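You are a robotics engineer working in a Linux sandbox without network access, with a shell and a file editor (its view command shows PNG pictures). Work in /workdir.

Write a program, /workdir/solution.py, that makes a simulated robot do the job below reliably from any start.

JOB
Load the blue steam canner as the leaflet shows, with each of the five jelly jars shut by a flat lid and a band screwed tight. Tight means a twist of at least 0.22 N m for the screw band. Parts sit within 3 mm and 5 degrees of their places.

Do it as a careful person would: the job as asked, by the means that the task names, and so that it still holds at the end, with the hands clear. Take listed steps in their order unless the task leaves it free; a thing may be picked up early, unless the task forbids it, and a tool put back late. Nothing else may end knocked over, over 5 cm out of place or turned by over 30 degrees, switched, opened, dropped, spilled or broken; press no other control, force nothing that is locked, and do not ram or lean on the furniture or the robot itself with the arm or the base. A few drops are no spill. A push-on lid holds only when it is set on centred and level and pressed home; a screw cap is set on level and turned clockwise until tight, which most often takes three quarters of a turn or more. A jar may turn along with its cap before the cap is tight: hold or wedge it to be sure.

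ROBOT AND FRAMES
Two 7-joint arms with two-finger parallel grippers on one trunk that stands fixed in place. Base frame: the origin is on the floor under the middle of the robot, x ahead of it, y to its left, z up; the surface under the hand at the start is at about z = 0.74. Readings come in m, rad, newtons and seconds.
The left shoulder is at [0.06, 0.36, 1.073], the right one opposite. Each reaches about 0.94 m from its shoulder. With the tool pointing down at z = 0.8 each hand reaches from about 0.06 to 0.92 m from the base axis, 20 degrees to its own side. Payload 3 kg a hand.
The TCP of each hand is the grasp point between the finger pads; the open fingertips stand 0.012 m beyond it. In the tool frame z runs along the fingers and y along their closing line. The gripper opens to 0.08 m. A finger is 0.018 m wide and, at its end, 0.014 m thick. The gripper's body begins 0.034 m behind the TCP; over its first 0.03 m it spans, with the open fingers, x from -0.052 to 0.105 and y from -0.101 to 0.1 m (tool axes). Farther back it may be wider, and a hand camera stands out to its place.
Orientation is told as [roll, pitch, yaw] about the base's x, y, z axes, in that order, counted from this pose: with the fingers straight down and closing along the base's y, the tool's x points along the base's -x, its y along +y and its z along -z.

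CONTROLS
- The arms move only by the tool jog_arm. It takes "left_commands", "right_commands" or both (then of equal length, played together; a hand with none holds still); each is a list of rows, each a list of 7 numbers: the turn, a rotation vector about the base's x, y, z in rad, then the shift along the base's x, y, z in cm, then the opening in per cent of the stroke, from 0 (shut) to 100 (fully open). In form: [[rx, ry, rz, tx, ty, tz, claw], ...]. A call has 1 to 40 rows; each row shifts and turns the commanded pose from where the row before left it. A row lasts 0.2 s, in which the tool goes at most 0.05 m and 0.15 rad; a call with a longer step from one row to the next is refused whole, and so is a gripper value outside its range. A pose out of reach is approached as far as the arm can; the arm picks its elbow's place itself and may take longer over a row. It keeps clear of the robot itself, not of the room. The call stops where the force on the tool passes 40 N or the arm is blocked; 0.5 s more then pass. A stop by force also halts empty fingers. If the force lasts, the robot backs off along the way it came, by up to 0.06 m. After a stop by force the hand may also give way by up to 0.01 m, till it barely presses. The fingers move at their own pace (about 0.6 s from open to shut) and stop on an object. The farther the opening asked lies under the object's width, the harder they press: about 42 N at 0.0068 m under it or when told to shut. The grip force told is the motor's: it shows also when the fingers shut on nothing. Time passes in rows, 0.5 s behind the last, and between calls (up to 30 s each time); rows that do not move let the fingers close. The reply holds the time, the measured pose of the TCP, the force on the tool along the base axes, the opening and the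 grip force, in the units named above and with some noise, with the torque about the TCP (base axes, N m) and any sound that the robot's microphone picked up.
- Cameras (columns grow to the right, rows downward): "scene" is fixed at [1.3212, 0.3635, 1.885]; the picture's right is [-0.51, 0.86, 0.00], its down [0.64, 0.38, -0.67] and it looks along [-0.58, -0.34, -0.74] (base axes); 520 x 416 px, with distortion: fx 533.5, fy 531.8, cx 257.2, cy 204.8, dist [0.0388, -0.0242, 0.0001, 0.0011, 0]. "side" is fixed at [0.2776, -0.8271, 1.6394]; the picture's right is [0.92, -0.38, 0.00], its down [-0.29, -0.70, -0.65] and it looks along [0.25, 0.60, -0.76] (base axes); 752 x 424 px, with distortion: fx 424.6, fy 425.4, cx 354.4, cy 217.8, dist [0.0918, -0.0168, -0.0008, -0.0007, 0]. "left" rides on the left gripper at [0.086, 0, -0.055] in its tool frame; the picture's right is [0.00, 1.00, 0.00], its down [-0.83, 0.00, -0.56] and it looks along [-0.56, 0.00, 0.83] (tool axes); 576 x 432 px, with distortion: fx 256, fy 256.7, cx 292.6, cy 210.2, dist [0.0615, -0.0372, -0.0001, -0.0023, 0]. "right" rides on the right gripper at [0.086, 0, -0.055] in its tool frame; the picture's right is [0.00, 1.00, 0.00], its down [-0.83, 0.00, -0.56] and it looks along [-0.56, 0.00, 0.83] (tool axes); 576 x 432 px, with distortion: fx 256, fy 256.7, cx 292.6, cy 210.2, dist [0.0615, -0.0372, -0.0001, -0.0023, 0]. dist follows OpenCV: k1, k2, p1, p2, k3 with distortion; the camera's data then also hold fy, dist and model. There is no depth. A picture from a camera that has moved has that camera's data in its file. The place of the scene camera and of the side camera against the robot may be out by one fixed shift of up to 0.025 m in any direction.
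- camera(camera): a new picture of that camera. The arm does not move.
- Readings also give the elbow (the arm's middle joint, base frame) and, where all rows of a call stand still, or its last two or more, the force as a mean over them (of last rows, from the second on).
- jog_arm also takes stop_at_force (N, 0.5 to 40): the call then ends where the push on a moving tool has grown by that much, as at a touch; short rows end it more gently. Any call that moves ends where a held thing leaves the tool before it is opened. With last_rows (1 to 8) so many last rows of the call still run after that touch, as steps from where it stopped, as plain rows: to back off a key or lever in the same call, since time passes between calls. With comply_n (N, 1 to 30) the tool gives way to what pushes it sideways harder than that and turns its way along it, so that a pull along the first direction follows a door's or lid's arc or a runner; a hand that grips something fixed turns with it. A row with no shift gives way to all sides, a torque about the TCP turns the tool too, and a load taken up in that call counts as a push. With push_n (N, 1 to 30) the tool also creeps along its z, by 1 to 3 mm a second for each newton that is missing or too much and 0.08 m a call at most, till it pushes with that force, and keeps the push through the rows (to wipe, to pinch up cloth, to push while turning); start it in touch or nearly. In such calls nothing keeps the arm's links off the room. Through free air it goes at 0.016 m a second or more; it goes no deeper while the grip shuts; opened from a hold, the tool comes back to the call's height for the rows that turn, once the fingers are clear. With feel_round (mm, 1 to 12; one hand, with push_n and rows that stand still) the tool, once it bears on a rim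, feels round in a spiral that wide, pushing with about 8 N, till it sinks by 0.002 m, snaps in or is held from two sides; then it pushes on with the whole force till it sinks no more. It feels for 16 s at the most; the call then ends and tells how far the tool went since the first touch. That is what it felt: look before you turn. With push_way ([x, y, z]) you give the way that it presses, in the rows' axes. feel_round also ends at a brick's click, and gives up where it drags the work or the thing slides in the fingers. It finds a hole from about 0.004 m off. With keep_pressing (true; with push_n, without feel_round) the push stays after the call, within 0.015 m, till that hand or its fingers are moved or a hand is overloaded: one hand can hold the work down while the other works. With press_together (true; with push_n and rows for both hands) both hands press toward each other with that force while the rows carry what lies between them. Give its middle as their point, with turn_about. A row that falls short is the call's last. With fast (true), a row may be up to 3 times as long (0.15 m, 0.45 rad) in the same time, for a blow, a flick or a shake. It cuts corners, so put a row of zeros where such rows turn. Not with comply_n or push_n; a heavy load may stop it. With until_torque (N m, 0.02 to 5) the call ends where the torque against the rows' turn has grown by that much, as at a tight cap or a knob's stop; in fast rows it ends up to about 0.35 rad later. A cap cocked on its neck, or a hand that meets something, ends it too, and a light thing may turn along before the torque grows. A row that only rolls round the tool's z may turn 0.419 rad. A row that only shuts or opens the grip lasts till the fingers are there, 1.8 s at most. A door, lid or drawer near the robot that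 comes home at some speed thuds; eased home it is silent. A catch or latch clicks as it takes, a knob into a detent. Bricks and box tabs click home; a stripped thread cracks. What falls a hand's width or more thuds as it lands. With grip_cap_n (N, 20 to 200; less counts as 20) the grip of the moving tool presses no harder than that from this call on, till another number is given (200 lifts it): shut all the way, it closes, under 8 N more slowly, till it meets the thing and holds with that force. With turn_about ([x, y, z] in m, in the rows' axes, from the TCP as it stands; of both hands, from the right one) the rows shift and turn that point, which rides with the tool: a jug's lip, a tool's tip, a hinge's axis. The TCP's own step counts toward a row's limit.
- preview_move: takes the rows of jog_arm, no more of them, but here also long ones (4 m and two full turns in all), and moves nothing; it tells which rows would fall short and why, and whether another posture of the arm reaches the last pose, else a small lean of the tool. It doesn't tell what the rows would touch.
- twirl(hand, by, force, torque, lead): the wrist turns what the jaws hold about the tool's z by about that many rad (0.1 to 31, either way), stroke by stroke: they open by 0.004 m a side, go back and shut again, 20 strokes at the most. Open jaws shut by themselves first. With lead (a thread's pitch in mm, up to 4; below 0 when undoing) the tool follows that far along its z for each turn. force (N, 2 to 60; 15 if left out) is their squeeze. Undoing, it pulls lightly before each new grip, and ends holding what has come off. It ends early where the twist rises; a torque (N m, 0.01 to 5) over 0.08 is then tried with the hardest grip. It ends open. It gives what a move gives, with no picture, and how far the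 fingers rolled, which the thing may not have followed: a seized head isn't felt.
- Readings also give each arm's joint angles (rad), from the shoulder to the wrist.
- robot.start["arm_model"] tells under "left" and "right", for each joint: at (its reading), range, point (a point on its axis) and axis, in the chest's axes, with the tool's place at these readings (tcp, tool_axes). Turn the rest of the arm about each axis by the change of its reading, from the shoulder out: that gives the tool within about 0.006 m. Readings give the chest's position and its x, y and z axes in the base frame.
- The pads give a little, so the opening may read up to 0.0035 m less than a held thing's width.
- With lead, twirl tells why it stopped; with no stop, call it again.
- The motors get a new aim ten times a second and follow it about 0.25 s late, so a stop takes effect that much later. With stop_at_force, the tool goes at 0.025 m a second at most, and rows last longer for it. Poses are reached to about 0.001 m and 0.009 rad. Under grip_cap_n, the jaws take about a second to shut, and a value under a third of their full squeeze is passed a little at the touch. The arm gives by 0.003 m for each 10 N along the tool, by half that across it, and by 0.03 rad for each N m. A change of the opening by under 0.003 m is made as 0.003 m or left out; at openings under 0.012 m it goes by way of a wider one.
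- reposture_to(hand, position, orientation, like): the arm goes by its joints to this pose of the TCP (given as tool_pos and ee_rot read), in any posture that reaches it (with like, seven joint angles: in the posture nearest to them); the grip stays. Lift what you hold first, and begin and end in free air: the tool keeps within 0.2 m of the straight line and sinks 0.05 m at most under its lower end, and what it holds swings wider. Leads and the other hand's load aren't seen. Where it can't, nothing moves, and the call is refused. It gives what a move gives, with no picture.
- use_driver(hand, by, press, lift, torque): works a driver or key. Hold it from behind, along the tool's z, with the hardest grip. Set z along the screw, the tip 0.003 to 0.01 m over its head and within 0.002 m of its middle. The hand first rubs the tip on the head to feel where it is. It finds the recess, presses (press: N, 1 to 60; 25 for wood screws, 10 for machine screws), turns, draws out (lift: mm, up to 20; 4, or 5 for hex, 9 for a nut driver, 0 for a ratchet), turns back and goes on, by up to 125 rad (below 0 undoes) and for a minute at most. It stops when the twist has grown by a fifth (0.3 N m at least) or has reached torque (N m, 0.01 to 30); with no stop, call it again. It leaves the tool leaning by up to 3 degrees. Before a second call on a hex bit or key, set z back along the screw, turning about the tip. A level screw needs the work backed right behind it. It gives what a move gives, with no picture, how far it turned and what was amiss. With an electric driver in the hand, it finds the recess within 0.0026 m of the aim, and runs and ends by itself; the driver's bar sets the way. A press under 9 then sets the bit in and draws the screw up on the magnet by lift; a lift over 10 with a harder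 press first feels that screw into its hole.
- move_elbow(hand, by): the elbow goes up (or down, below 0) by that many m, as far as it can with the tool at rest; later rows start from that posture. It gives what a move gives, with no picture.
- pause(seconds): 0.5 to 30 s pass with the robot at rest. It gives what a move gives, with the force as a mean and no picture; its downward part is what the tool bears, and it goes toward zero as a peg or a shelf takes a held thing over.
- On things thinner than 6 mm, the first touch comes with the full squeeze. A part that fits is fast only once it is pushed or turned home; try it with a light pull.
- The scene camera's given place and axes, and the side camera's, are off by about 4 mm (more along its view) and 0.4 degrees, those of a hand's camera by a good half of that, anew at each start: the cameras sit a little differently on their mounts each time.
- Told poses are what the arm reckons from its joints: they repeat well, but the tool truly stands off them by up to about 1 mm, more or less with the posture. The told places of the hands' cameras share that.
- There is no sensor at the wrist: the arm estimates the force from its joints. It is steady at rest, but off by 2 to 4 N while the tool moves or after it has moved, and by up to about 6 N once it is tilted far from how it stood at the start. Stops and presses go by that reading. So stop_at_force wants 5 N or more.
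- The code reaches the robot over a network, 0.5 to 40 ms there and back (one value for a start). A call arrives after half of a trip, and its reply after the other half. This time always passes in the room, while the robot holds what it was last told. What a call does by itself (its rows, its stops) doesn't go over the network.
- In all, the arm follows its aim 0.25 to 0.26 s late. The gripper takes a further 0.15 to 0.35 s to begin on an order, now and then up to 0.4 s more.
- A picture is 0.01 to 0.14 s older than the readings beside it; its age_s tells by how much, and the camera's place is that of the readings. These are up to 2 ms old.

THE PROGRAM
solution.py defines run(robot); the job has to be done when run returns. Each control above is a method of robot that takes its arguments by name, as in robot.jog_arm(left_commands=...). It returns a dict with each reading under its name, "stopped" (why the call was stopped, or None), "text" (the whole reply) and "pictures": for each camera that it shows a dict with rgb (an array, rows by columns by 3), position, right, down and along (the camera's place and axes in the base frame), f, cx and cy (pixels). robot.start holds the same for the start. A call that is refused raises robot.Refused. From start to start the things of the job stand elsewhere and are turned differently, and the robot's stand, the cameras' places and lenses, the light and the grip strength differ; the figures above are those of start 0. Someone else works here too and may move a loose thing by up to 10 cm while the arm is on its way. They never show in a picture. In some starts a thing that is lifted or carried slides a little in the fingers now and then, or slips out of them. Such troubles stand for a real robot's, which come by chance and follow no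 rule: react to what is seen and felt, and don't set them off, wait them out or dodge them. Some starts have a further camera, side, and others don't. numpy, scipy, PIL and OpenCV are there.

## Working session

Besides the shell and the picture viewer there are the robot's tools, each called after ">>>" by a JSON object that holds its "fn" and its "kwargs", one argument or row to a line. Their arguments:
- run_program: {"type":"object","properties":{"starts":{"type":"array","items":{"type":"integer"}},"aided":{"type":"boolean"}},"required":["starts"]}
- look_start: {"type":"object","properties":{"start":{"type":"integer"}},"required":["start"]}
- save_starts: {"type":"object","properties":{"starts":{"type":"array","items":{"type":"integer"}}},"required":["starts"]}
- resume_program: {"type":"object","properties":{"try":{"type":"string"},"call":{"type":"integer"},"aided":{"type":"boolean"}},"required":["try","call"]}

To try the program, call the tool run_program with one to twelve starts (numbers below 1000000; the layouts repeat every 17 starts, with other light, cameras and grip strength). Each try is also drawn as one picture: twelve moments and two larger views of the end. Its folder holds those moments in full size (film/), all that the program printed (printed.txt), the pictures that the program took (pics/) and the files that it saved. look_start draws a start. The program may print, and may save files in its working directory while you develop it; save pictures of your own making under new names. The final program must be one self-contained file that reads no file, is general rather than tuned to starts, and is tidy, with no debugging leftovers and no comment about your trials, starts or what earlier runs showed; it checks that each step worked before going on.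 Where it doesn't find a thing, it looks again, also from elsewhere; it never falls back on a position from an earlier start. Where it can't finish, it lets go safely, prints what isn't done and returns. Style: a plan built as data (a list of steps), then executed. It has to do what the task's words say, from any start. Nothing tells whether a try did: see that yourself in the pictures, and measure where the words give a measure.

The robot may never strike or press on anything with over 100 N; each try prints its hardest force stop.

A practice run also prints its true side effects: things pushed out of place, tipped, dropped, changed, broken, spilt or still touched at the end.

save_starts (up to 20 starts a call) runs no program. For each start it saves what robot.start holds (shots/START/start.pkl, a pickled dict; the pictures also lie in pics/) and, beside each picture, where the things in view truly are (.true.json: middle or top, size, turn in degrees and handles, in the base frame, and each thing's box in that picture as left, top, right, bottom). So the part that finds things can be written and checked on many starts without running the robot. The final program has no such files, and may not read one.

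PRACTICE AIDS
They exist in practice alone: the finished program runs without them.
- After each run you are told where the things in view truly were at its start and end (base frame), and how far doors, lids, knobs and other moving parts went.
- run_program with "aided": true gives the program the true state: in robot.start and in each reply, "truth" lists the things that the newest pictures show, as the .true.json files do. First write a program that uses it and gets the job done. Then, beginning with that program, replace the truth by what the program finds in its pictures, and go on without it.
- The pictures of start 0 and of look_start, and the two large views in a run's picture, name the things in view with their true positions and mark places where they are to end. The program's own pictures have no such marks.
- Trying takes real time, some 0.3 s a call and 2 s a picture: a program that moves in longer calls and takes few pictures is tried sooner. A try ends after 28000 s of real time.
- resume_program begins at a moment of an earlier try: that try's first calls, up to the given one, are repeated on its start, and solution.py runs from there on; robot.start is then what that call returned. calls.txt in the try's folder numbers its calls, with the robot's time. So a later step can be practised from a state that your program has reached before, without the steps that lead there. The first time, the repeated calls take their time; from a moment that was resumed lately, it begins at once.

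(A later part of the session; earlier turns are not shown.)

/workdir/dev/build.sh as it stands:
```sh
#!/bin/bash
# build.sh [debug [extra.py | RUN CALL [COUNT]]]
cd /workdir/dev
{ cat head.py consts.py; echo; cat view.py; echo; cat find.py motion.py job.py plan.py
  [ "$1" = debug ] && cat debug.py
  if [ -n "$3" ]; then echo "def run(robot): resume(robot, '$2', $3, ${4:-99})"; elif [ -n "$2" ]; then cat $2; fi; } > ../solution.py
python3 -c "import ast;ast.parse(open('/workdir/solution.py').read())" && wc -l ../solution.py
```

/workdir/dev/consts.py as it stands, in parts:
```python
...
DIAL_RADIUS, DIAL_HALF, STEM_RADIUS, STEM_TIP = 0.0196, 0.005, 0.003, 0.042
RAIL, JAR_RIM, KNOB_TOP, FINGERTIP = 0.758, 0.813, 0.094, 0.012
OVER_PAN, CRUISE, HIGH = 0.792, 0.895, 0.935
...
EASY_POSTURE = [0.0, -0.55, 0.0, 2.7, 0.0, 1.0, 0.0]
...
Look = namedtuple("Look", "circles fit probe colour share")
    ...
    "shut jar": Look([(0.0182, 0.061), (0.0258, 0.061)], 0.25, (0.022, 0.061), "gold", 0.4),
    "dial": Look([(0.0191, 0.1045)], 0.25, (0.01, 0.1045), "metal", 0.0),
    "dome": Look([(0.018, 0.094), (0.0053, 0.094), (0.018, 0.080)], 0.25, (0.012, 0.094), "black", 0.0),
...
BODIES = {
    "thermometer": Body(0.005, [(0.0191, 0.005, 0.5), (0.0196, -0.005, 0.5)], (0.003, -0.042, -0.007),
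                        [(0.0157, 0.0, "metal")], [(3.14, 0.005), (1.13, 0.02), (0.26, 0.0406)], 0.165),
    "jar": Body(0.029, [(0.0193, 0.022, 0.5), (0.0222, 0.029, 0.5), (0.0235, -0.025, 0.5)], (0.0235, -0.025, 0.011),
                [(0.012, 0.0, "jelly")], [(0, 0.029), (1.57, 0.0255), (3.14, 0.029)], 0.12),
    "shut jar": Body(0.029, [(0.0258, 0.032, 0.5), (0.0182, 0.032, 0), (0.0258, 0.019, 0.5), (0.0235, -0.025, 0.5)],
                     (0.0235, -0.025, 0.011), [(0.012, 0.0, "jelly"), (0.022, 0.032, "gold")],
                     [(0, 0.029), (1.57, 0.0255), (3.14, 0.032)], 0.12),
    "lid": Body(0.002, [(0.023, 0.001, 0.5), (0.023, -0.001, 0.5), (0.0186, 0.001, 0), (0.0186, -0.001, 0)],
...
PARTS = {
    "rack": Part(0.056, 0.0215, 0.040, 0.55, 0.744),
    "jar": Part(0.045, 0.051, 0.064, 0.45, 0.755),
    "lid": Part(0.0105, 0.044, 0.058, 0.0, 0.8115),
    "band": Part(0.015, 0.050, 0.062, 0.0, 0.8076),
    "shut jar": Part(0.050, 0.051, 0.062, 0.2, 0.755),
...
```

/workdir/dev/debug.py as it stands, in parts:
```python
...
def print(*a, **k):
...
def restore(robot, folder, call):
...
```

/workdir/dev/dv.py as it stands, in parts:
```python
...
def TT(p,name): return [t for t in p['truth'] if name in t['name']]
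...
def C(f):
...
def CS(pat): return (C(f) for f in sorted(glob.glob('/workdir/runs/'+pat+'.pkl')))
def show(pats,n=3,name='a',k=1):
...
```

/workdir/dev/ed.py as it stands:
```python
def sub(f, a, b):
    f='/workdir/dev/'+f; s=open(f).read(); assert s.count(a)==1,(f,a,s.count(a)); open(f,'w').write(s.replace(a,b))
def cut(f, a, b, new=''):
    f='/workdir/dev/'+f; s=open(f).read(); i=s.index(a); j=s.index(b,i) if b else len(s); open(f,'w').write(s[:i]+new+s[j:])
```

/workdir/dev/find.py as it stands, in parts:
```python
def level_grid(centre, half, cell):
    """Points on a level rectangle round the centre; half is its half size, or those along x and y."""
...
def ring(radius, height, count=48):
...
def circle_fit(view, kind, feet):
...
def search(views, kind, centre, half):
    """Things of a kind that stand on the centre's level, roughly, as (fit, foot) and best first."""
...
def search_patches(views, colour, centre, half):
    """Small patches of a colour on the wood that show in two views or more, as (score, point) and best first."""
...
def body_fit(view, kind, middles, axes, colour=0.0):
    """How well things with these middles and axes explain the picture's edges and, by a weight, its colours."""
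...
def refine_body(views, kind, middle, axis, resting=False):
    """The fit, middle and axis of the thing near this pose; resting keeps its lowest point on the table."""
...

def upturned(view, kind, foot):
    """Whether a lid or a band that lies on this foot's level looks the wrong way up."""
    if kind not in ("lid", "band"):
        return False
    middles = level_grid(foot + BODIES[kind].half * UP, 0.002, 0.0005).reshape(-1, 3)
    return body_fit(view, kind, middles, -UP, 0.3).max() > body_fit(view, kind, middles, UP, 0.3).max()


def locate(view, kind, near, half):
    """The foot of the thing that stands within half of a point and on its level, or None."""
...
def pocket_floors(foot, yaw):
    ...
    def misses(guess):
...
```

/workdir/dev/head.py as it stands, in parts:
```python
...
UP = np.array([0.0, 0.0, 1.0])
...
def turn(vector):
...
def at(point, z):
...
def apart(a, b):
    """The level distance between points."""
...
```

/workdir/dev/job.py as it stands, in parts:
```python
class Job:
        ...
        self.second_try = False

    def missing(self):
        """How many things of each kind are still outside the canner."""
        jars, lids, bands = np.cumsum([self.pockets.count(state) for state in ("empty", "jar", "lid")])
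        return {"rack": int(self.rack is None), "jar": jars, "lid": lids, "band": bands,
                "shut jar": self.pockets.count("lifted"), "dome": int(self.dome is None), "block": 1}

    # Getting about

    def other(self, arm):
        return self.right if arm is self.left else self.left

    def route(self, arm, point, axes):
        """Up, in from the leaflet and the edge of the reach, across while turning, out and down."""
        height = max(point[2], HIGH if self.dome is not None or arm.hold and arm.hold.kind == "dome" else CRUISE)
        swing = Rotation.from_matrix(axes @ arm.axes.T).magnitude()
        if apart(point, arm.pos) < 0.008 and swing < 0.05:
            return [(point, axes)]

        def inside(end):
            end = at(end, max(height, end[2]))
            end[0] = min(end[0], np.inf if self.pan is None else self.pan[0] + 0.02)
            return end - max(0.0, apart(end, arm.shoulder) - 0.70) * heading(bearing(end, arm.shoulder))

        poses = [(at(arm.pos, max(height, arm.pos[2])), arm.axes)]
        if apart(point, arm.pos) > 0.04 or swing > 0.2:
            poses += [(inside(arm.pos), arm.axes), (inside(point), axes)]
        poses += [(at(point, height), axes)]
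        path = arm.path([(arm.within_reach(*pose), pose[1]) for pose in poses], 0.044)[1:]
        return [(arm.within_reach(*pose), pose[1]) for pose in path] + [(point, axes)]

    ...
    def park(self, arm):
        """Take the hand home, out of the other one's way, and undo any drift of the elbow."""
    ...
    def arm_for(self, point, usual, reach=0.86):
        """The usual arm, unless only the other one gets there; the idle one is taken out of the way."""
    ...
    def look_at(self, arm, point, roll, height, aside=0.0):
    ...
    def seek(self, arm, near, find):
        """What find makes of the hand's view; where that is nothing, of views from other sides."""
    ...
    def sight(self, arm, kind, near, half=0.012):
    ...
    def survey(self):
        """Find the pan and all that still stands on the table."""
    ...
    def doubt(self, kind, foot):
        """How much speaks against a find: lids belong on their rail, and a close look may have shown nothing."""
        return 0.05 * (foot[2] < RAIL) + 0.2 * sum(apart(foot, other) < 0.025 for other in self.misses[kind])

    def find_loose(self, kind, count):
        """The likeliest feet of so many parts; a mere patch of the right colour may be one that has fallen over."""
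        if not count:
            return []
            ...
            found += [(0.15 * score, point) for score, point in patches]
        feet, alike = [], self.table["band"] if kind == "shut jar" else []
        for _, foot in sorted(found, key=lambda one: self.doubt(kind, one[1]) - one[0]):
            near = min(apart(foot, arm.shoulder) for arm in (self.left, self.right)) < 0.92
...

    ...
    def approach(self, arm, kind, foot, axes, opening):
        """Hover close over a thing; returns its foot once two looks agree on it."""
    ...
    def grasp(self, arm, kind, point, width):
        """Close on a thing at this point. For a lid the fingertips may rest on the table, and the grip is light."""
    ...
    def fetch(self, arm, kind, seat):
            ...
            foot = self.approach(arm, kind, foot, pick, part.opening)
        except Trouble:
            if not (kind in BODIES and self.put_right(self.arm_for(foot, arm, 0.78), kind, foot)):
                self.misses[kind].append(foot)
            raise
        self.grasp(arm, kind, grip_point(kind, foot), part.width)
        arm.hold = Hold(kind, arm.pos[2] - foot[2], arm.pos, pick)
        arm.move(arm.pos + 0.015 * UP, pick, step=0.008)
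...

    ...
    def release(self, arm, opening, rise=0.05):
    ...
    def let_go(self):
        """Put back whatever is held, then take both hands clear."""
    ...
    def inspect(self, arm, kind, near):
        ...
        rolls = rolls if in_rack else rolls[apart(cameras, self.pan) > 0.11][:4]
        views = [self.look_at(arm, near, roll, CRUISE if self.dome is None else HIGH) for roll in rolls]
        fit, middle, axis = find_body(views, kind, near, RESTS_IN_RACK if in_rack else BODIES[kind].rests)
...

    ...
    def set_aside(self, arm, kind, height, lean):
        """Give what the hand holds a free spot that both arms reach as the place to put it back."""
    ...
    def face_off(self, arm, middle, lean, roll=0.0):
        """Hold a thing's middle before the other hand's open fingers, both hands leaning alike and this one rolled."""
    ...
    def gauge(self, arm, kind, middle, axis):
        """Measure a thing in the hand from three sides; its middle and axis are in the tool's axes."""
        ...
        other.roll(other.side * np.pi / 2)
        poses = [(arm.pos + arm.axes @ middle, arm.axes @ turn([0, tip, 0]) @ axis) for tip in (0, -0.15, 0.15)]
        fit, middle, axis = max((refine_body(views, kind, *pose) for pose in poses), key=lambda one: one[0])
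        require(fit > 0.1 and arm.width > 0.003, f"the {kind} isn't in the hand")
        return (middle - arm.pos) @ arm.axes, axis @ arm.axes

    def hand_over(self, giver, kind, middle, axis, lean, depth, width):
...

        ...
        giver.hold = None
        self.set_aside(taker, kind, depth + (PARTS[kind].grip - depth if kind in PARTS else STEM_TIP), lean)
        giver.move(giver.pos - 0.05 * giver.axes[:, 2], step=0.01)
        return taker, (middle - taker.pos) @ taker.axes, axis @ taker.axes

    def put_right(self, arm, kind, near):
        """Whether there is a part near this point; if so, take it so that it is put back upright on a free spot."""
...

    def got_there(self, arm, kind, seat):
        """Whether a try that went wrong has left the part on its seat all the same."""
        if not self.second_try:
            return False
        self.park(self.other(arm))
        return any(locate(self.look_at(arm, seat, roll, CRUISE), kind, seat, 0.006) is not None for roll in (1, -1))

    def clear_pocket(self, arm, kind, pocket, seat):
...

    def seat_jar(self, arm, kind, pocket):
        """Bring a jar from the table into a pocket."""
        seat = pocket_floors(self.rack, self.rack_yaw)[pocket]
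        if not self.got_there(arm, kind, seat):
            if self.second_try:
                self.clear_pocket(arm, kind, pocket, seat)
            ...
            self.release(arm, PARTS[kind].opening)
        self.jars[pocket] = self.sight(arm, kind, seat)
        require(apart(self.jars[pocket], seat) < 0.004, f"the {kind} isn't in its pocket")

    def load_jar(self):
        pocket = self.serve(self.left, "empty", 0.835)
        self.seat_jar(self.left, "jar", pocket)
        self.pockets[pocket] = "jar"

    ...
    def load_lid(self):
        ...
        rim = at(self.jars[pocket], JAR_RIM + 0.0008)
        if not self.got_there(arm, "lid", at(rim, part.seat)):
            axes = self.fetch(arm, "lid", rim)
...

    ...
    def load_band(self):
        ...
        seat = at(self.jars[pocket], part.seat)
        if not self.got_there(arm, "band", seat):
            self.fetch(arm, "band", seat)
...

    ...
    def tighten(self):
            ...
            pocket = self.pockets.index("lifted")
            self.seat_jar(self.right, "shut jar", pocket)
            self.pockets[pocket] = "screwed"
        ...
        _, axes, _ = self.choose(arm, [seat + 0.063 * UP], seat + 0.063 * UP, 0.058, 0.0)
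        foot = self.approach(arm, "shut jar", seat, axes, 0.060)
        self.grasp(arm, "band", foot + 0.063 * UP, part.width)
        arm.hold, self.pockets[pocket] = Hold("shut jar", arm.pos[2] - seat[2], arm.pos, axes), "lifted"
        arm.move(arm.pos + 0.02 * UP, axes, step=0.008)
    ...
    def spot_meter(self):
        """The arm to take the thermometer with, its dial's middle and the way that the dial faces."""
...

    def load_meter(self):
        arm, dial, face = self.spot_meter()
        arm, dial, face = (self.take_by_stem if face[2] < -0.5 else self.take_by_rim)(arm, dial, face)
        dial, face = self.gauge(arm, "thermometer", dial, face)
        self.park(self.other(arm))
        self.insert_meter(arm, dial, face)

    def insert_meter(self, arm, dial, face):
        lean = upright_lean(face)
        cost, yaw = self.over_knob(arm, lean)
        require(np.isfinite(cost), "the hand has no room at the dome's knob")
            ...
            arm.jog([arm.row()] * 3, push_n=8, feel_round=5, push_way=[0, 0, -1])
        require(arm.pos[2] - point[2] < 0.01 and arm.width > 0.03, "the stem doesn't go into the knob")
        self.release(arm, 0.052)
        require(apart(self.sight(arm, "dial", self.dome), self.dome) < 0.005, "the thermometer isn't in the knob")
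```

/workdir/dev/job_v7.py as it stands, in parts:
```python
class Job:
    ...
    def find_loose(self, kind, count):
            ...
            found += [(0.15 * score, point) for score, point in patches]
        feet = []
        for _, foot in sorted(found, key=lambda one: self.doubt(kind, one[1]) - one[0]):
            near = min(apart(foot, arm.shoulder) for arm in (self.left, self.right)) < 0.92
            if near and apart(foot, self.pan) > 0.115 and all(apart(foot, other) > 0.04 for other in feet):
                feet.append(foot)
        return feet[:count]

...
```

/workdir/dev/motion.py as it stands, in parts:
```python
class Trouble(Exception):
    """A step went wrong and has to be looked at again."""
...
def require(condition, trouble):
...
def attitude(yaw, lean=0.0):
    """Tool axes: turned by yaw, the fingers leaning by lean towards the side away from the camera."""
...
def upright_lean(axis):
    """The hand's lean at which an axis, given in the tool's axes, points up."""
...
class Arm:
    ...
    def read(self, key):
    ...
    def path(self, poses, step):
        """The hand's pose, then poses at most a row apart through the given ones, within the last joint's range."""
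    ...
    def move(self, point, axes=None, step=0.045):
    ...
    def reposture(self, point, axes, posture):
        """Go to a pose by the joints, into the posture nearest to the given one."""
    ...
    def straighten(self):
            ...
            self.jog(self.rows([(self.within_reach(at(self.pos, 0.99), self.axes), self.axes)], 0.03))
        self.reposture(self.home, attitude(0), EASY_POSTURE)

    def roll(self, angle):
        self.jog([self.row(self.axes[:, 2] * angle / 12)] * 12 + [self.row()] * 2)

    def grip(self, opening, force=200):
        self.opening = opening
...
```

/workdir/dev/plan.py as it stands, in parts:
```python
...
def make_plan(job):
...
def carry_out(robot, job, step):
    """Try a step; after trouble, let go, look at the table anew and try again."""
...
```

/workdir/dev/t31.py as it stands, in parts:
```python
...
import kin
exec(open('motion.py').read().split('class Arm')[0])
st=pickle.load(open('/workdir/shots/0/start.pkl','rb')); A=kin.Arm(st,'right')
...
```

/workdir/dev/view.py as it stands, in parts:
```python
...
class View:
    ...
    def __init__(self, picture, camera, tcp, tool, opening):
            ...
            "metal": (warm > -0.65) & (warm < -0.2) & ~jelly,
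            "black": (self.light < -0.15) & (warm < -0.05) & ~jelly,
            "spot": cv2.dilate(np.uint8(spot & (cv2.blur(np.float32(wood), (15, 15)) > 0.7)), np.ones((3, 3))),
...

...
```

```bash
cd /workdir/dev; python3 - <<'EOF'
from ed import *
sub('find.py','''def upturned(''','''def find_held(views, kind, tcp, tool, middle, axis):
    """The fit, middle and axis of a thing that may have slid and tipped in a hand from this pose in the tool's axes."""
    slides = level_grid(np.zeros(3), 0.018, 0.0015).reshape(-1, 3) @ tool.T[[0, 2, 1]]
    middle, poses = tcp + tool @ middle, []
    for tipped in (tool @ turn([0, tip, 0]) @ axis for tip in (0, -0.15, 0.15)):
        fits = np.mean([body_fit(view, kind, middle + slides, tipped) for view in views], 0)
        poses += [refine_body(views, kind, middle + slide, tipped) for slide in (0.0, slides[fits.argmax()])]
    return max(poses, key=lambda one: one[0])


def upturned(''')
sub('job.py','''        poses = [(arm.pos + arm.axes @ middle, arm.axes @ turn([0, tip, 0]) @ axis) for tip in (0, -0.15, 0.15)]
        fit, middle, axis = max((refine_body(views, kind, *pose) for pose in poses), key=lambda one: one[0])
''','''        fit, middle, axis = find_held(views, kind, arm.pos, arm.axes, middle, axis)
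''')
sub('consts.py','(3.14, 0.029)], 0.12)','(3.14, 0.029)], 0.18)')
sub('consts.py','(3.14, 0.032)], 0.12)','(3.14, 0.032)], 0.24)')
EOF
cat > t37.py <<'EOF'
import sys,re,time; sys.path.insert(0,'/workdir/dev')
from dv import *
rng=np.random.default_rng(0)
for d in sorted(glob.glob('/workdir/runs/045_*')+glob.glob('/workdir/runs/038_*')):
    for l in [l for l in open(d+'/log.txt') if ' gauge ' in l and 'tilt' in l]:
        n=int(re.search(r'#(\d+)',l).group(1)); a=re.findall(r'\[([^\]]*)\]',l); d0,f0,d1,f1=[np.array(x.split(),float) for x in a[:4]]
        fs=[f for f in sorted(glob.glob(d+'/c*_gauge.pkl')) if int(os.path.basename(f)[1:5])<=n][-3:]
        kind={'ther':'thermometer','jar-':'jar','lid-':'lid','band':'band'}[os.path.basename(fs[0])[6:10]]
        if 'tight' in l: continue
        PV=[C(f) for f in fs]; own=[v for p,v in PV if p['hand']!=PV[2][0]['hand']][0]; views=[v for p,v in PV]; out=[]
        for s in (0,1,1):
            w=rng.uniform(0,6.28); t=time.time(); fit,m,ax=find_held(views,kind,own.tcp,own.tool,d0+s*0.012*np.array([np.cos(w),0,np.sin(w)]),f0)
            out.append('%.2f %.1f %.1f'%(fit,1e3*np.linalg.norm((m-own.tcp)@own.tool-d1),np.degrees(np.linalg.norm(ax@own.tool-f1))))
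        print(d[-11:],kind[:5],' | '.join(out),'%.1fs'%(time.time()-t))
EOF
python3 t37.py
```

```text
038_start55 therm 0.23 0.3 0.2 | 0.23 0.4 0.6 | 0.22 1.8 3.2 0.6s
038_start68 jar 0.21 0.0 0.0 | 0.21 0.0 0.0 | 0.21 0.3 0.5 0.6s
038_start68 therm 0.17 0.3 0.0 | 0.17 0.1 0.1 | 0.17 0.2 0.4 0.7s
038_start71 therm 0.19 0.1 0.5 | 0.19 0.2 0.5 | 0.19 0.2 0.5 0.5s
038_start76 therm 0.17 1.5 4.8 | 0.17 1.7 4.7 | 0.17 1.4 5.9 0.6s
038_start76 therm 0.19 1.2 2.6 | 0.19 1.2 2.7 | 0.19 1.2 2.7 0.6s
038_start78 therm 0.16 1.7 3.4 | 0.16 0.5 0.3 | 0.16 1.7 3.4 0.6s
038_start78 therm 0.24 0.3 0.5 | 0.24 0.2 0.5 | 0.24 0.2 0.5 0.5s
038_start79 therm 0.18 0.1 0.0 | 0.18 0.1 0.1 | 0.18 0.1 0.0 0.6s
038_start79 therm 0.19 0.4 0.4 | 0.19 0.2 0.0 | 0.19 0.2 0.0 0.6s
038_start82 therm 0.18 0.6 0.5 | 0.18 0.6 0.5 | 0.18 0.5 0.5 0.5s
038_start82 therm 0.17 0.4 0.0 | 0.17 2.3 1.1 | 0.17 2.3 1.1 0.6s
038_start83 therm 0.18 0.4 4.3 | 0.18 0.4 4.3 | 0.18 0.6 3.7 0.7s
038_start83 therm 0.23 0.3 0.3 | 0.24 0.5 0.7 | 0.24 0.3 0.3 0.6s
45_start101 therm 0.17 0.6 4.3 | 0.17 0.2 0.1 | 0.17 0.3 0.6 0.6s
45_start101 therm 0.22 0.4 1.3 | 0.22 0.5 1.3 | 0.22 0.5 1.4 0.6s
45_start108 therm 0.17 0.6 0.2 | 0.17 0.5 0.2 | 0.17 0.5 0.2 0.5s
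45_start108 therm 0.24 0.0 0.5 | 0.24 0.2 0.4 | 0.24 0.1 0.5 0.6s
045_start74 jar 0.20 0.4 0.0 | 0.19 2.5 14.0 | 0.20 0.2 0.1 0.7s
045_start86 therm 0.18 0.2 0.0 | 0.18 0.6 3.8 | 0.18 0.2 0.2 0.6s
045_start86 therm 0.20 0.2 0.2 | 0.20 0.1 0.2 | 0.20 0.2 0.5 0.6s
045_start87 therm 0.18 0.2 0.5 | 0.18 2.1 2.8 | 0.18 2.2 2.8 0.6s
045_start90 therm 0.18 0.4 0.0 | 0.18 0.5 0.0 | 0.18 1.0 3.7 0.6s
045_start90 therm 0.20 0.1 0.2 | 0.20 0.1 0.2 | 0.20 0.1 0.2 0.6s
045_start91 therm 0.17 0.1 1.4 | 0.17 0.2 0.3 | 0.17 0.1 1.4 0.6s
045_start91 therm 0.18 3.4 7.0 | 0.19 0.6 0.0 | 0.19 0.5 0.0 0.7s
045_start92 therm 0.14 0.4 0.3 | 0.14 0.4 0.1 | 0.14 2.3 1.2 0.5s
045_start92 therm 0.19 0.2 0.4 | 0.19 0.7 0.9 | 0.19 0.4 0.7 0.6s
045_start94 therm 0.16 0.4 0.4 | 0.16 0.4 0.4 | 0.16 0.4 0.0 0.6s
045_start94 therm 0.19 3.2 1.2 | 0.19 3.2 1.2 | 0.19 3.2 1.6 0.6s
045_start96 therm 0.18 0.1 0.2 | 0.18 0.1 0.2 | 0.18 0.1 0.3 0.5s
045_start96 therm 0.21 0.1 0.0 | 0.21 0.3 0.6 | 0.21 0.4 1.1 0.6s
045_start98 therm 0.23 2.0 1.7 | 0.23 2.1 1.7 | 0.23 2.1 1.9 0.6s
```

```bash
cd /workdir/dev; python3 - <<'EOF'
from ed import *
sub('find.py','''        poses += [refine_body(views, kind, middle + slide, tipped) for slide in (0.0, slides[fits.argmax()])]
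''','''        poses += [refine_body(views, kind, middle + slide, tipped) for slide in (0.0, *slides[np.argsort(-fits)[:4]])]
''')
EOF
cat > t37.py <<'EOF'
import sys,re,time; sys.path.insert(0,'/workdir/dev')
from dv import *
rng=np.random.default_rng(0)
for d in sorted(glob.glob('/workdir/runs/045_*')+glob.glob('/workdir/runs/038_*')):
    for l in [l for l in open(d+'/log.txt') if ' gauge ' in l and 'tilt' in l][-1:]:
        n=int(re.search(r'#(\d+)',l).group(1)); a=re.findall(r'\[([^\]]*)\]',l); d0,f0,d1,f1=[np.array(x.split(),float) for x in a[:4]]
        fs=[f for f in sorted(glob.glob(d+'/c*_gauge.pkl')) if int(os.path.basename(f)[1:5])<=n][-3:]
        if 'ther' not in fs[0]: continue
        PV=[C(f) for f in fs]; own=[v for p,v in PV if p['hand']!=PV[2][0]['hand']][0]; views=[v for p,v in PV]; out=[]
        T=TT(PV[2][0],'thermo')[0]
        def err(m,ax): return '%.1f %4.1f'%(1e3*np.linalg.norm(m-.0185*ax-T['centre']),np.degrees(np.arccos(ax[2]))-T['tilt'])
        for s in (0,1):
            w=rng.uniform(0,6.28); t=time.time(); fit,m,ax=find_held(views,'thermometer',own.tcp,own.tool,d0+s*0.012*np.array([np.cos(w),0,np.sin(w)]),f0)
            out.append('%.2f '%fit+err(m,ax))
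        print(d[-11:],'old',err(own.tcp+own.tool@d1,own.tool@f1),'|',' | '.join(out),'%.1fs'%(time.time()-t))
EOF
python3 t37.py
```

```text
038_start55 old 0.2  0.4 | 0.23 0.3  0.2 | 0.23 0.3  0.0 1.4s
038_start68 old 1.1  1.0 | 0.17 1.3  1.0 | 0.17 1.2  1.5 1.3s
038_start71 old 0.5  1.5 | 0.19 0.5  1.1 | 0.19 0.5  1.1 1.3s
038_start76 old 2.5  0.4 | 0.19 2.6 -0.1 | 0.19 2.5  0.1 1.5s
038_start78 old 0.7  0.2 | 0.24 1.0  0.7 | 0.24 0.9  0.7 1.4s
038_start79 old 1.6 -0.9 | 0.19 1.6 -0.6 | 0.19 1.7 -0.6 1.4s
038_start82 old 0.9 -0.8 | 0.17 0.6 -0.8 | 0.18 0.8 -0.6 1.2s
038_start83 old 1.2 -1.2 | 0.24 1.1 -1.4 | 0.24 1.1 -1.4 1.3s
45_start101 old 1.1 -0.1 | 0.22 1.2  0.9 | 0.22 1.1  0.9 1.4s
45_start108 old 1.0 -1.2 | 0.24 1.1 -0.9 | 0.24 1.1 -0.8 1.3s
045_start86 old 0.7 -0.7 | 0.20 0.8 -0.8 | 0.20 0.7 -0.8 1.3s
045_start87 old 1.7 -0.3 | 0.18 1.3  1.8 | 0.18 1.5  1.8 1.4s
045_start90 old 1.0 -2.1 | 0.20 1.0 -2.2 | 0.20 1.0 -2.2 1.5s
045_start91 old 1.5  0.5 | 0.19 0.8  0.2 | 0.19 0.8 -0.0 1.6s
045_start92 old 0.7  0.4 | 0.19 0.7  0.7 | 0.19 0.8  0.7 1.3s
045_start94 old 3.7  1.5 | 0.19 0.4  0.3 | 0.19 0.5 -0.1 1.3s
045_start96 old 1.3  0.4 | 0.21 1.0 -0.6 | 0.22 1.1 -0.6 1.4s
045_start98 old 0.6  0.5 | 0.23 1.1  2.2 | 0.23 1.0  2.2 1.5s
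```

```bash
cd /workdir/dev; python3 - <<'EOF'
from ed import *
sub('job.py','''        dial, face = self.gauge(arm, "thermometer", dial, face)
        self.park(self.other(arm))
        self.insert_meter(arm, dial, face)

    def insert_meter(self, arm, dial, face):
        lean = upright_lean(face)
''','''        for again in range(4):
            if again:
                self.face_off(arm, dial, 1.3)
            dial, face = self.gauge(arm, "thermometer", dial, face)
            self.park(self.other(arm))
            if self.insert_meter(arm, dial, face):
                return
        raise Trouble("the stem doesn't go into the knob")

    def insert_meter(self, arm, dial, face):
        """Tells whether the stem went into the knob; if not, the hand still holds the thermometer."""
        lean = upright_lean(face)
''')
sub('job.py','''        require(arm.pos[2] - point[2] < 0.01 and arm.width > 0.03, "the stem doesn't go into the knob")
        self.release(arm, 0.052)
        require(apart(self.sight(arm, "dial", self.dome), self.dome) < 0.005, "the thermometer isn't in the knob")
''','''        require(arm.width > 0.03, "the thermometer slipped out")
        if arm.pos[2] - point[2] > 0.01:
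            return False
        self.release(arm, 0.052)
        require(self.meter_in_knob(arm), "the thermometer isn't in the knob")
        return True

    def meter_in_knob(self, arm):
        foot = self.seek(arm, self.dome, lambda view: locate(view, "dial", self.dome, 0.012))
        return foot is not None and apart(foot, self.dome) < 0.005
''')
sub('job.py','''    def load_meter(self):
        arm, dial, face = self.spot_meter()
''','''    def load_meter(self):
        if self.got_there(self.left, "dial", self.dome):
            return
        arm, dial, face = self.spot_meter()
''')
sub('job.py','''        self.set_aside(taker, kind, depth + (PARTS[kind].grip - depth if kind in PARTS else STEM_TIP), lean)
''','''        height, tipped = (PARTS[kind].grip, 0.0) if kind in PARTS else (STEM_TIP - 0.005, 0.6)
        self.set_aside(taker, kind, height, lean + tipped)
''')
sub('job.py','''        except Trouble:
            if not (kind in BODIES and self.put_right(self.arm_for(foot, arm, 0.78), kind, foot)):
                self.misses[kind].append(foot)
            raise
''','''        except Trouble:
            self.misses[kind].append(foot)
            if kind in BODIES and self.put_right(self.arm_for(foot, arm, 0.78), kind, foot):
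                self.misses[kind].pop()
            raise
''')
sub('job.py','''        feet, alike = [], self.table["band"] if kind == "shut jar" else []
''','''        feet, alike = [], self.table["band"] if kind == "shut jar" else []
''')
sub('motion.py','''        self.reposture(self.home, attitude(0), EASY_POSTURE)
''','''        try:
            self.reposture(self.home, attitude(0), EASY_POSTURE)
        except self.robot.Refused:
            self.move(self.home + (0.16, 0, 0), attitude(0))  # the upper arm stands upright there and can swing round
            self.reposture(self.home, attitude(0), EASY_POSTURE)
''')
EOF
cat > t38.py <<'EOF'
import sys,re,time; sys.path.insert(0,'/workdir/dev')
from dv import *
# false "dial" finds on the bare knob, and true ones
for d in sorted(glob.glob('/workdir/runs/045_*')+glob.glob('/workdir/runs/038_*')):
    out=[]
    for f in sorted(glob.glob(d+'/c*_dome-on_check.pkl'))[-1:]+sorted(glob.glob(d+'/c*_thermome_check.pkl'))[-1:]:
        p,v=C(f); T=TT(p,'dome')
        if not T: continue
        c=at(T[0]['centre'],.768); feet=level_grid(c,.006,.0005).reshape(-1,3); fits=circle_fit(v,'dial',feet); ft=feet[fits.argmax()]
        pr=ft+ring(.01,.1045)
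        out.append('%s fit %.2f off %.1f black %.2f metal %.2f light %.2f'%(p['name'].split('_')[2][:4],fits.max(),1e3*apart(ft,c),v.read(v.colours['black'],pr).mean(),v.read(v.colours['metal'],pr).mean(),v.read(v.light,pr).mean()))
    print(d[-3:],' | '.join(out))
EOF
python3 t38.py
```

```text
t55 dome fit 0.11 off 3.2 black 0.81 metal 0.92 light -0.83 | ther fit 0.71 off 3.5 black 0.00 metal 0.98 light 0.50
t68 dome fit 0.15 off 5.6 black 0.92 metal 0.68 light -1.07 | ther fit 0.48 off 1.1 black 0.00 metal 0.97 light 0.27
t71 dome fit 0.15 off 5.6 black 1.00 metal 1.00 light -0.77 | ther fit 0.40 off 2.1 black 0.00 metal 0.96 light 0.41
t73 
t74 
t75 dome fit 0.12 off 2.7 black 0.99 metal 1.00 light -0.72
t76 dome fit 0.17 off 7.5 black 0.99 metal 0.99 light -0.87 | ther fit 0.50 off 1.1 black 0.00 metal 0.96 light 0.45
t78 dome fit 0.09 off 7.5 black 0.98 metal 0.98 light -1.28 | ther fit 0.47 off 1.1 black 0.00 metal 0.96 light 0.29
t79 dome fit 0.09 off 7.1 black 0.96 metal 0.91 light -1.21 | ther fit 0.43 off 2.9 black 0.00 metal 0.96 light 0.04
t82 dome fit 0.04 off 3.5 black 0.58 metal 0.56 light -0.21 | ther fit 0.51 off 1.1 black 0.00 metal 0.98 light 0.40
t83 dome fit 0.19 off 6.3 black 0.94 metal 0.94 light -0.93 | ther fit 0.42 off 0.0 black 0.00 metal 0.95 light 0.30
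t84 dome fit 0.13 off 6.3 black 1.00 metal 1.00 light -0.86
101 dome fit 0.11 off 6.3 black 0.89 metal 0.89 light -0.89 | ther fit 0.43 off 1.0 black 0.00 metal 0.96 light 0.50
108 dome fit 0.13 off 8.5 black 0.61 metal 0.70 light -0.31 | ther fit 0.46 off 2.1 black 0.00 metal 0.96 light 0.35
t74 
t86 dome fit 0.11 off 5.1 black 1.00 metal 0.89 light -0.73 | ther fit 0.51 off 2.7 black 0.00 metal 0.96 light 0.43
t87 dome fit 0.05 off 6.0 black 0.09 metal 0.16 light 0.16 | ther fit 0.42 off 0.7 black 0.00 metal 0.98 light 0.42
t90 dome fit 0.19 off 8.5 black 0.97 metal 0.97 light -0.77 | ther fit 0.46 off 1.6 black 0.00 metal 0.95 light 0.47
t91 dome fit 0.17 off 4.0 black 0.56 metal 0.82 light -0.17 | ther fit 0.46 off 2.1 black 0.00 metal 0.96 light 0.32
t92 dome fit 0.13 off 6.9 black 0.87 metal 0.89 light -0.40 | ther fit 0.46 off 1.1 black 0.00 metal 0.97 light 0.52
t94 dome fit 0.15 off 7.4 black 1.00 metal 1.00 light -0.87 | ther fit 0.44 off 0.7 black 0.00 metal 0.97 light 0.37
t96 dome fit 0.10 off 6.0 black 0.72 metal 0.83 light -0.56 | ther fit 0.23 off 7.5 black 0.87 metal 0.87 light -1.08
t97 
t98 dome fit 0.14 off 6.7 black 1.00 metal 1.00 light -0.82 | ther fit 0.69 off 3.6 black 0.00 metal 0.98 light 0.57
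```

```bash
cd /workdir/dev; python3 - <<'EOF'
from ed import *
sub('job.py','''        require(self.meter_in_knob(arm), "the thermometer isn't in the knob")
        return True

    def meter_in_knob(self, arm):
        foot = self.seek(arm, self.dome, lambda view: locate(view, "dial", self.dome, 0.012))
        return foot is not None and apart(foot, self.dome) < 0.005
''','''        require(apart(self.sight(arm, "dial", self.dome), self.dome) < 0.006, "the thermometer isn't in the knob")
        return True
''')
sub('job.py','''        if self.got_there(self.left, "dial", self.dome):''','''        if self.got_there(self.left, "dial", self.dome, 0.005):''')
sub('consts.py','''Look([(0.0191, 0.1045)], 0.25, (0.01, 0.1045), "metal", 0.0)''','''Look([(0.0191, 0.1045)], 0.25, (0.01, 0.1045), "pale", 0.7)''')
sub('view.py','''            "black": (self''','''            "pale": self.light > -0.25,
            "black": (self''')
sub('job.py','''    def got_there(self, arm, kind, seat):
        """Whether a try that went wrong has left the part on its seat all the same."""
        if not self.second_try:
            return False
        self.park(self.other(arm))
        return any(locate(self.look_at(arm, seat, roll, CRUISE), kind, seat, 0.006) is not None for roll in (1, -1))
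''','''    def got_there(self, arm, kind, seat, within):
        """Whether a try that went wrong has left the part on its seat all the same."""
        if not self.second_try:
            return False
        self.park(self.other(arm))
        feet = (locate(self.look_at(arm, seat, roll, self.cruise), kind, seat, 0.006) for roll in (1, -1))
        return any(foot is not None and apart(foot, seat) < within for foot in feet)
''')
sub('job.py','''    def seat_jar(self, arm, kind, pocket):
        """Bring a jar from the table into a pocket."""
        seat = pocket_floors(self.rack, self.rack_yaw)[pocket]
        if not self.got_there(arm, kind, seat):
''','''    def seat_jar(self, arm, kind, pocket, seat):
        """Bring a jar from the table into a pocket."""
        if not self.got_there(arm, kind, seat, 0.0035):
''')
sub('job.py','''        self.jars[pocket] = self.sight(arm, kind, seat)
        require(apart(self.jars[pocket], seat) < 0.004, f"the {kind} isn't in its pocket")
''','''        foot = self.sight(arm, kind, seat)
        require(apart(foot, seat) < 0.004, f"the {kind} isn't in its pocket")
        self.jars[pocket] = foot
''')
sub('job.py','''self.seat_jar(self.left, "jar", pocket)''','''self.seat_jar(self.left, "jar", pocket, pocket_floors(self.rack, self.rack_yaw)[pocket])''')
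sub('job.py','''self.seat_jar(self.right, "shut jar", pocket)''','''self.seat_jar(self.right, "shut jar", pocket, self.jars[pocket].copy())''')
sub('job.py','''self.got_there(arm, "lid", at(rim, part.seat))''','''self.got_there(arm, "lid", at(rim, part.seat), 0.012)''')
sub('job.py','''self.got_there(arm, "band", seat)''','''self.got_there(arm, "band", seat, 0.012)''')
sub('job.py','''        foot = self.approach(arm, "shut jar", seat, axes, 0.060)
        self.grasp(arm, "band", foot + 0.063 * UP, part.width)
''','''        self.jars[pocket] = self.approach(arm, "shut jar", seat, axes, 0.060)
        self.grasp(arm, "band", self.jars[pocket] + 0.063 * UP, part.width)
''')
sub('job.py','''HIGH if self.dome is not None or arm.hold and arm.hold.kind == "dome" else CRUISE)''','''HIGH if arm.hold and arm.hold.kind == "dome" else self.cruise)''')
sub('job.py','''self.look_at(arm, near, roll, CRUISE if self.dome is None else HIGH)''','''self.look_at(arm, near, roll, self.cruise)''')
sub('job.py','''    # Getting about

''','''    # Getting about

    @property
    def cruise(self):
        return CRUISE if self.dome is None else HIGH

''')
sub('job.py','''        feet, alike = [], self.table["band"] if kind == "shut jar" else []
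        for _, foot in sorted(found, key=lambda one: self.doubt(kind, one[1]) - one[0]):
            near = min(apart(foot, arm.shoulder) for arm in (self.left, self.right)) < 0.92
            if near and apart(foot, self.pan) > 0.115 and all(apart(foot, other) > 0.04 for other in feet + alike):
''','''        feet = []
        for _, foot in sorted(found, key=lambda one: self.doubt(kind, one[1]) - one[0]):
            near = min(apart(foot, arm.shoulder) for arm in (self.left, self.right)) < 0.92
            if near and apart(foot, self.pan) > 0.115 and all(apart(foot, other) > 0.04 for other in feet):
''')
sub('job.py','''        """How much speaks against a find: lids belong on their rail, and a close look may have shown nothing."""
        return 0.05 * (foot[2] < RAIL) + 0.2 * sum(apart(foot, other) < 0.025 for other in self.misses[kind])
''','''        """What speaks against a find: lids belong on their rail, a band looks like a shut jar, a close look failed."""
        alike = sum(apart(foot, band) < 0.06 for band in self.table["band"]) if kind == "shut jar" else 0
        misses = sum(apart(foot, other) < 0.025 for other in self.misses[kind])
        return 0.05 * (foot[2] < RAIL) + 0.3 * alike + 0.2 * misses
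''')
EOF
./build.sh debug 045_start97 717 1; cat > t39.py <<'EOF'
import sys,re,time; sys.path.insert(0,'/workdir/dev')
from dv import *
views=[v for p,v in CS('045_start97/c07[89]*_survey')]; print(len(views))
pan=np.array([.76,-.14,.74])
print([(round(s,2),f[:2].round(3)) for s,f in search(views,'shut jar',pan,(0.32,0.66))][:8])
print([(round(s,2),f[:2].round(3)) for s,f in search_patches(views,'jelly',pan,(0.32,0.66))][:8])
show(['045_start97/c07[89]*_survey'],3,k=.7)
EOF
python3 t39.py
```

```text
1577 ../solution.py
6
[(np.float64(0.21), array([ 0.828, -0.164])), (np.float64(0.19), array([ 0.762, -0.192])), (np.float64(0.18), array([ 0.738, -0.09 ])), (np.float64(0.17), array([ 0.664, -0.418]))]
[(np.float32(0.71), array([0.588, 0.022])), (np.float32(0.59), array([ 0.86 , -0.196])), (np.float32(0.5), array([ 0.876, -0.14 ])), (np.float32(0.49), array([ 0.662, -0.12 ])), (np.float32(0.49), array([ 0.684, -0.206])), (np.float32(0.42), array([ 0.766, -0.04 ])), (np.float32(0.37), array([ 0.894, -0.8  ]))]
```

View /workdir/v/a.png

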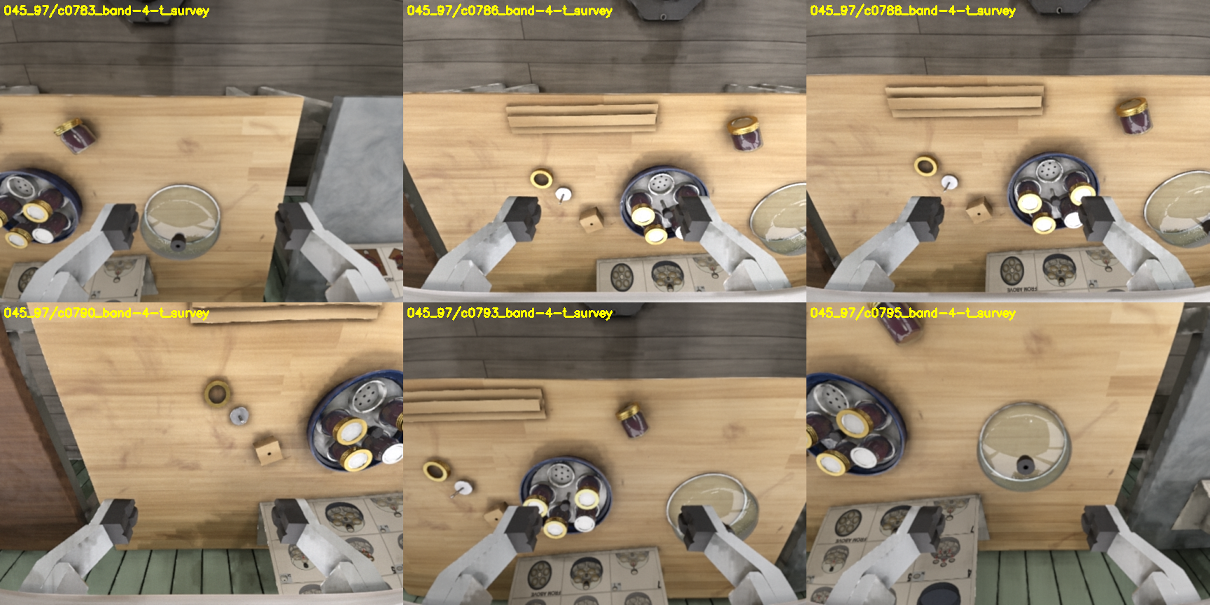

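>>> {"fn": "resume_program", "kwargs": {
  "try": "045_start97",
  "call": 717,
  "aided": true
}}

```text
start 97: the program ran to its end; ended at 1404 s after 113 calls; force stops 0; side effects: none; picture: runs/046_start97/film.png
truly, at the start (base frame, m): canner pan middle [0.76, -0.14, 0.759], turned -90.0 degrees; jar rack middle [0.871, -0.561, 0.771], turned 162.0 degrees; small jelly jar middle [0.557, 0.311, 0.769], turned 179.0 degrees; flat sealing lid middle [0.543, -0.207, 0.76], turned -89.0 degrees; small jelly jar middle [0.573, 0.181, 0.769], turned -62.0 degrees; flat sealing lid middle [0.544, -0.27, 0.76], turned -89.0 degrees; small jelly jar middle [0.685, 0.014, 0.769], turned -88.0 degrees; flat sealing lid middle [0.546, -0.333, 0.76], turned -89.0 degrees; small jelly jar middle [0.564, -0.054, 0.769], turned -78.0 degrees; flat sealing lid middle [0.547, -0.396, 0.76], turned -89.0 degrees; small jelly jar middle [0.814, 0.013, 0.769], turned -176.0 degrees; flat sealing lid middle [0.548, -0.459, 0.76], turned -89.0 degrees; glass canner dome middle [0.814, 0.219, 0.787], turned -162.0 degrees; dial thermometer middle [0.742, -0.395, 0.763], turned 43.0 degrees; screw band middle [0.631, -0.289, 0.746], turned -95.0 degrees; screw band middle [0.645, -0.36, 0.746], turned -90.0 degrees
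truly, at the end (base frame, m): canner pan middle [0.76, -0.14, 0.759], turned -90.0 degrees; jar rack middle [0.761, -0.139, 0.775], turned -6.0 degrees; small jelly jar middle [0.816, -0.163, 0.784], turned 159.0 degrees; flat sealing lid middle [0.755, -0.198, 0.813], turned -133.0 degrees; small jelly jar middle [0.702, -0.15, 0.784], turned -111.0 degrees; flat sealing lid middle [0.702, -0.15, 0.813], turned 112.0 degrees; small jelly jar middle [0.802, -0.095, 0.784], turned 155.0 degrees; flat sealing lid middle [0.816, -0.163, 0.813], turned -69.0 degrees; small jelly jar middle [0.755, -0.198, 0.784], turned 53.0 degrees; flat sealing lid middle [0.732, -0.087, 0.813], turned -31.0 degrees; small jelly jar middle [0.732, -0.087, 0.784], turned -75.0 degrees; flat sealing lid middle [0.801, -0.094, 0.813], turned -48.0 degrees; glass canner dome middle [0.814, 0.219, 0.787], turned -162.0 degrees; dial thermometer middle [0.742, -0.395, 0.763], turned 43.0 degrees; screw band middle [0.732, -0.087, 0.81], turned 75.0 degrees; screw band middle [0.755, -0.198, 0.81], turned -92.0 degrees
band 4 tight: the right arm was stopped in row 5 (right hand): the held thing left the tool; the commanded pose is now the measured one
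resumed: True
```

```bash
cd /workdir; dev/lg 046_start97 717 800 170 | sed -n 5,14p; tail -2 solution.py | cut -c1-120; ls runs | tail -2
```

```text
1246.6 #725 grasp [right band [ 0.7029 -0.1495 0.818 ] 0.0500] -> at [ 0.7028 -0.1499 0.8178] w 0.0503 true [0.731, -0.088] z0.803 yaw 75 tilt 0
1249.5 #727 right {} [ 0.6993 -0.1449 0.9667] yaw 0.26 F [ 2.9 -1.1 2.6] T [ 0.04 0.01 -0.23] w 0.0302 stopped in row 5 (right hand): the held thing left the tool; the co
1249.5 SOUND ['heard: thud']
1249.5 PRINT #727 band 4 tight: the right arm was stopped in row 5 (right hand): the held thing left the tool; the commanded pose is now the measured one 
1293.0 #749 locate shut jar [ 0.7041 -0.1507] moved [ 1.2 -1.2] fit 0.58 err [0.1 0.3] z0.755 tilt 0
1293.0 #750 locate shut jar [ 0.704 -0.1507] moved [ 1.1 -1.2] fit 0.58 err [0. 0.3] z0.755 tilt 0
1293.0 #750 choose [right [[ 0.704 -0.1507 0.818 ]] [ 0.704 -0.1507 0.818 ] 0.0580 0.0000] -> [0 A(0.21,-0.00) A(0.21,-0.00)] 
1298.1 #752 locate shut jar [ 0.7038 -0.1503] moved [-0.2 0.4] fit 0.68 err [-0.2 0.7] z0.755 tilt 0
1299.5 #754 locate shut jar [ 0.7036 -0.1502] moved [-0.2 0.1] fit 0.75 err [-0.4 0.8] z0.755 tilt 0
1306.0 #759 grasp [right band [ 0.7036 -0.1502 0.818 ] 0.0500] -> at [ 0.704 -0.1501 0.8187] w 0.0505 true [0.732, -0.087] z0.803 yaw 75 tilt 0
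        import traceback; LOG(traceback.format_exc()); _print("CRASH", traceback.format_exc()[-200:])
def run(robot): resume(robot, '045_start97', 717, 1)
045_start98
046_start97
```

```bash
cd /workdir/dev; cat > x8.py <<'EOF'
def run(robot):
    name, job = restore(robot, "045_start97", 717); _S["n"] = 781
    job.pockets[job.pockets.index("screwed")] = "lifted"; job.left.opening = job.right.opening = 0.08
    job.survey()
    step = [s for s in make_plan(job) if s.name == name][0]
    print("ok", carry_out(robot, job, step)); job.let_go()
EOF
./build.sh debug x8.py
```

```text
1582 ../solution.py
```

>>> {"fn": "resume_program", "kwargs": {
  "try": "045_start97",
  "call": 781,
  "aided": true
}}

```text
start 97: the program ran to its end; ended at 2287 s after 417 calls; force stops 0; side effects: jc flat on the floor; jc band on the floor; jc jar broken; picture: runs/047_start97/film.png
truly, at the start (base frame, m): canner pan middle [0.76, -0.14, 0.759], turned -90.0 degrees; jar rack middle [0.871, -0.561, 0.771], turned 162.0 degrees; small jelly jar middle [0.557, 0.311, 0.769], turned 179.0 degrees; flat sealing lid middle [0.543, -0.207, 0.76], turned -89.0 degrees; small jelly jar middle [0.573, 0.181, 0.769], turned -62.0 degrees; flat sealing lid middle [0.544, -0.27, 0.76], turned -89.0 degrees; small jelly jar middle [0.685, 0.014, 0.769], turned -88.0 degrees; flat sealing lid middle [0.546, -0.333, 0.76], turned -89.0 degrees; small jelly jar middle [0.564, -0.054, 0.769], turned -78.0 degrees; flat sealing lid middle [0.547, -0.396, 0.76], turned -89.0 degrees; small jelly jar middle [0.814, 0.013, 0.769], turned -176.0 degrees; flat sealing lid middle [0.548, -0.459, 0.76], turned -89.0 degrees; glass canner dome middle [0.814, 0.219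, 0.787], turned -162.0 degrees; dial thermometer middle [0.742, -0.395, 0.763], turned 43.0 degrees; screw band middle [0.631, -0.289, 0.746], turned -95.0 degrees; screw band middle [0.645, -0.36, 0.746], turned -90.0 degrees
truly, at the end (base frame, m): canner pan middle [0.76, -0.14, 0.759], turned -90.0 degrees; jar rack middle [0.761, -0.139, 0.775], turned -6.0 degrees; small jelly jar middle [0.816, -0.163, 0.784], turned 159.0 degrees; flat sealing lid middle [0.754, -0.198, 0.813], turned -133.0 degrees; small jelly jar middle [14.599, -5.353, -59.971], turned -43.0 degrees; flat sealing lid middle [-1.178, -1.548, 0.002], turned 121.0 degrees; small jelly jar middle [0.802, -0.095, 0.784], turned 156.0 degrees; flat sealing lid middle [0.817, -0.162, 0.813], turned -69.0 degrees; small jelly jar middle [0.754, -0.198, 0.784], turned 53.0 degrees; flat sealing lid middle [0.731, -0.087, 0.813], turned -31.0 degrees; small jelly jar middle [0.731, -0.087, 0.784], turned -75.0 degrees; flat sealing lid middle [0.802, -0.095, 0.813], turned -48.0 degrees; glass canner dome middle [0.814, 0.219, 0.787], turned -162.0 degrees; dial thermometer middle [0.742, -0.395, 0.763], turned 43.0 degrees; screw band middle [0.731, -0.087, 0.81], turned 75.0 degrees; screw band middle [0.754, -0.198, 0.81], turned -91.0 degrees
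band 4 tight: the right hand has no room or reach there
band 4 tight: the shut jar isn't where it was
band 4 tight: the right hand has no room or reach there
band 4 tight: the right hand has no room or reach there
band 4 tight: the right hand has no room or reach there
band 4 tight: the shut jar isn't where it was
band 4 tight: the right hand has no room or reach there
band 4 tight: the shut jar isn't where it was
band 4 tight: the shut jar isn't where it was
band 4 tight: the right hand has no room or reach there
band 4 tight: the shut jar isn't where it was
band 4 tight: the right hand has no room or reach there
ok False
```

```bash
cd /workdir/dev; ./build.sh debug 045_start96 830 1
```

```text
1577 ../solution.py
```

>>> {"fn": "resume_program", "kwargs": {
  "try": "045_start96",
  "call": 830,
  "aided": true
}}

```text
start 96: the program ran to its end; ended at 1519 s after 71 calls; force stops 0; side effects: none; picture: runs/048_start96/film.png
truly, at the start (base frame, m): canner pan middle [0.68, 0.057, 0.759], turned -87.0 degrees; jar rack middle [0.715, -0.284, 0.771], turned -86.0 degrees; small jelly jar middle [0.477, 0.345, 0.769], turned 76.0 degrees; flat sealing lid middle [0.473, -0.094, 0.76], turned -90.0 degrees; small jelly jar middle [0.578, 0.404, 0.769], turned -101.0 degrees; flat sealing lid middle [0.473, -0.157, 0.76], turned -90.0 degrees; small jelly jar middle [0.571, 0.332, 0.769], turned 1.0 degrees; flat sealing lid middle [0.473, -0.22, 0.76], turned -90.0 degrees; small jelly jar middle [0.491, 0.144, 0.769], turned -133.0 degrees; flat sealing lid middle [0.473, -0.283, 0.76], turned -90.0 degrees; small jelly jar middle [0.682, 0.244, 0.769], turned 86.0 degrees; flat sealing lid middle [0.473, -0.346, 0.76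], turned -90.0 degrees; glass canner dome middle [0.788, 0.462, 0.787], turned 74.0 degrees; dial thermometer middle [0.754, -0.044, 0.763], turned -47.0 degrees; screw band middle [0.507, 0.053, 0.746], turned 176.0 degrees; screw band middle [0.548, -0.167, 0.746], turned -95.0 degrees
truly, at the end (base frame, m): canner pan middle [0.68, 0.058, 0.759], turned -87.0 degrees; jar rack middle [0.68, 0.058, 0.775], turned -104.0 degrees; small jelly jar middle [0.621, 0.074, 0.784], turned 19.0 degrees; flat sealing lid middle [0.675, 0.118, 0.813], turned 172.0 degrees; small jelly jar middle [0.675, 0.118, 0.784], turned -164.0 degrees; flat sealing lid middle [0.719, 0.012, 0.813], turned 160.0 degrees; small jelly jar middle [0.719, 0.012, 0.784], turned 152.0 degrees; flat sealing lid middle [0.736, 0.082, 0.813], turned -54.0 degrees; small jelly jar middle [0.649, 0.008, 0.784], turned 160.0 degrees; flat sealing lid middle [0.621, 0.073, 0.813], turned -144.0 degrees; small jelly jar middle [0.736, 0.082, 0.784], turned -43.0 degrees; flat sealing lid middle [0.649, 0.008, 0.813], turned -125.0 degrees; glass canner dome middle [0.681, 0.059, 0.815], turned 38.0 degrees; dial thermometer middle [0.682, 0.059, 0.849], turned 97.0 degrees; screw band middle [0.675, 0.118, 0.81], turned -166.0 degrees; screw band middle [0.719, 0.012, 0.81], turned -126.0 degrees
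resumed: True
```

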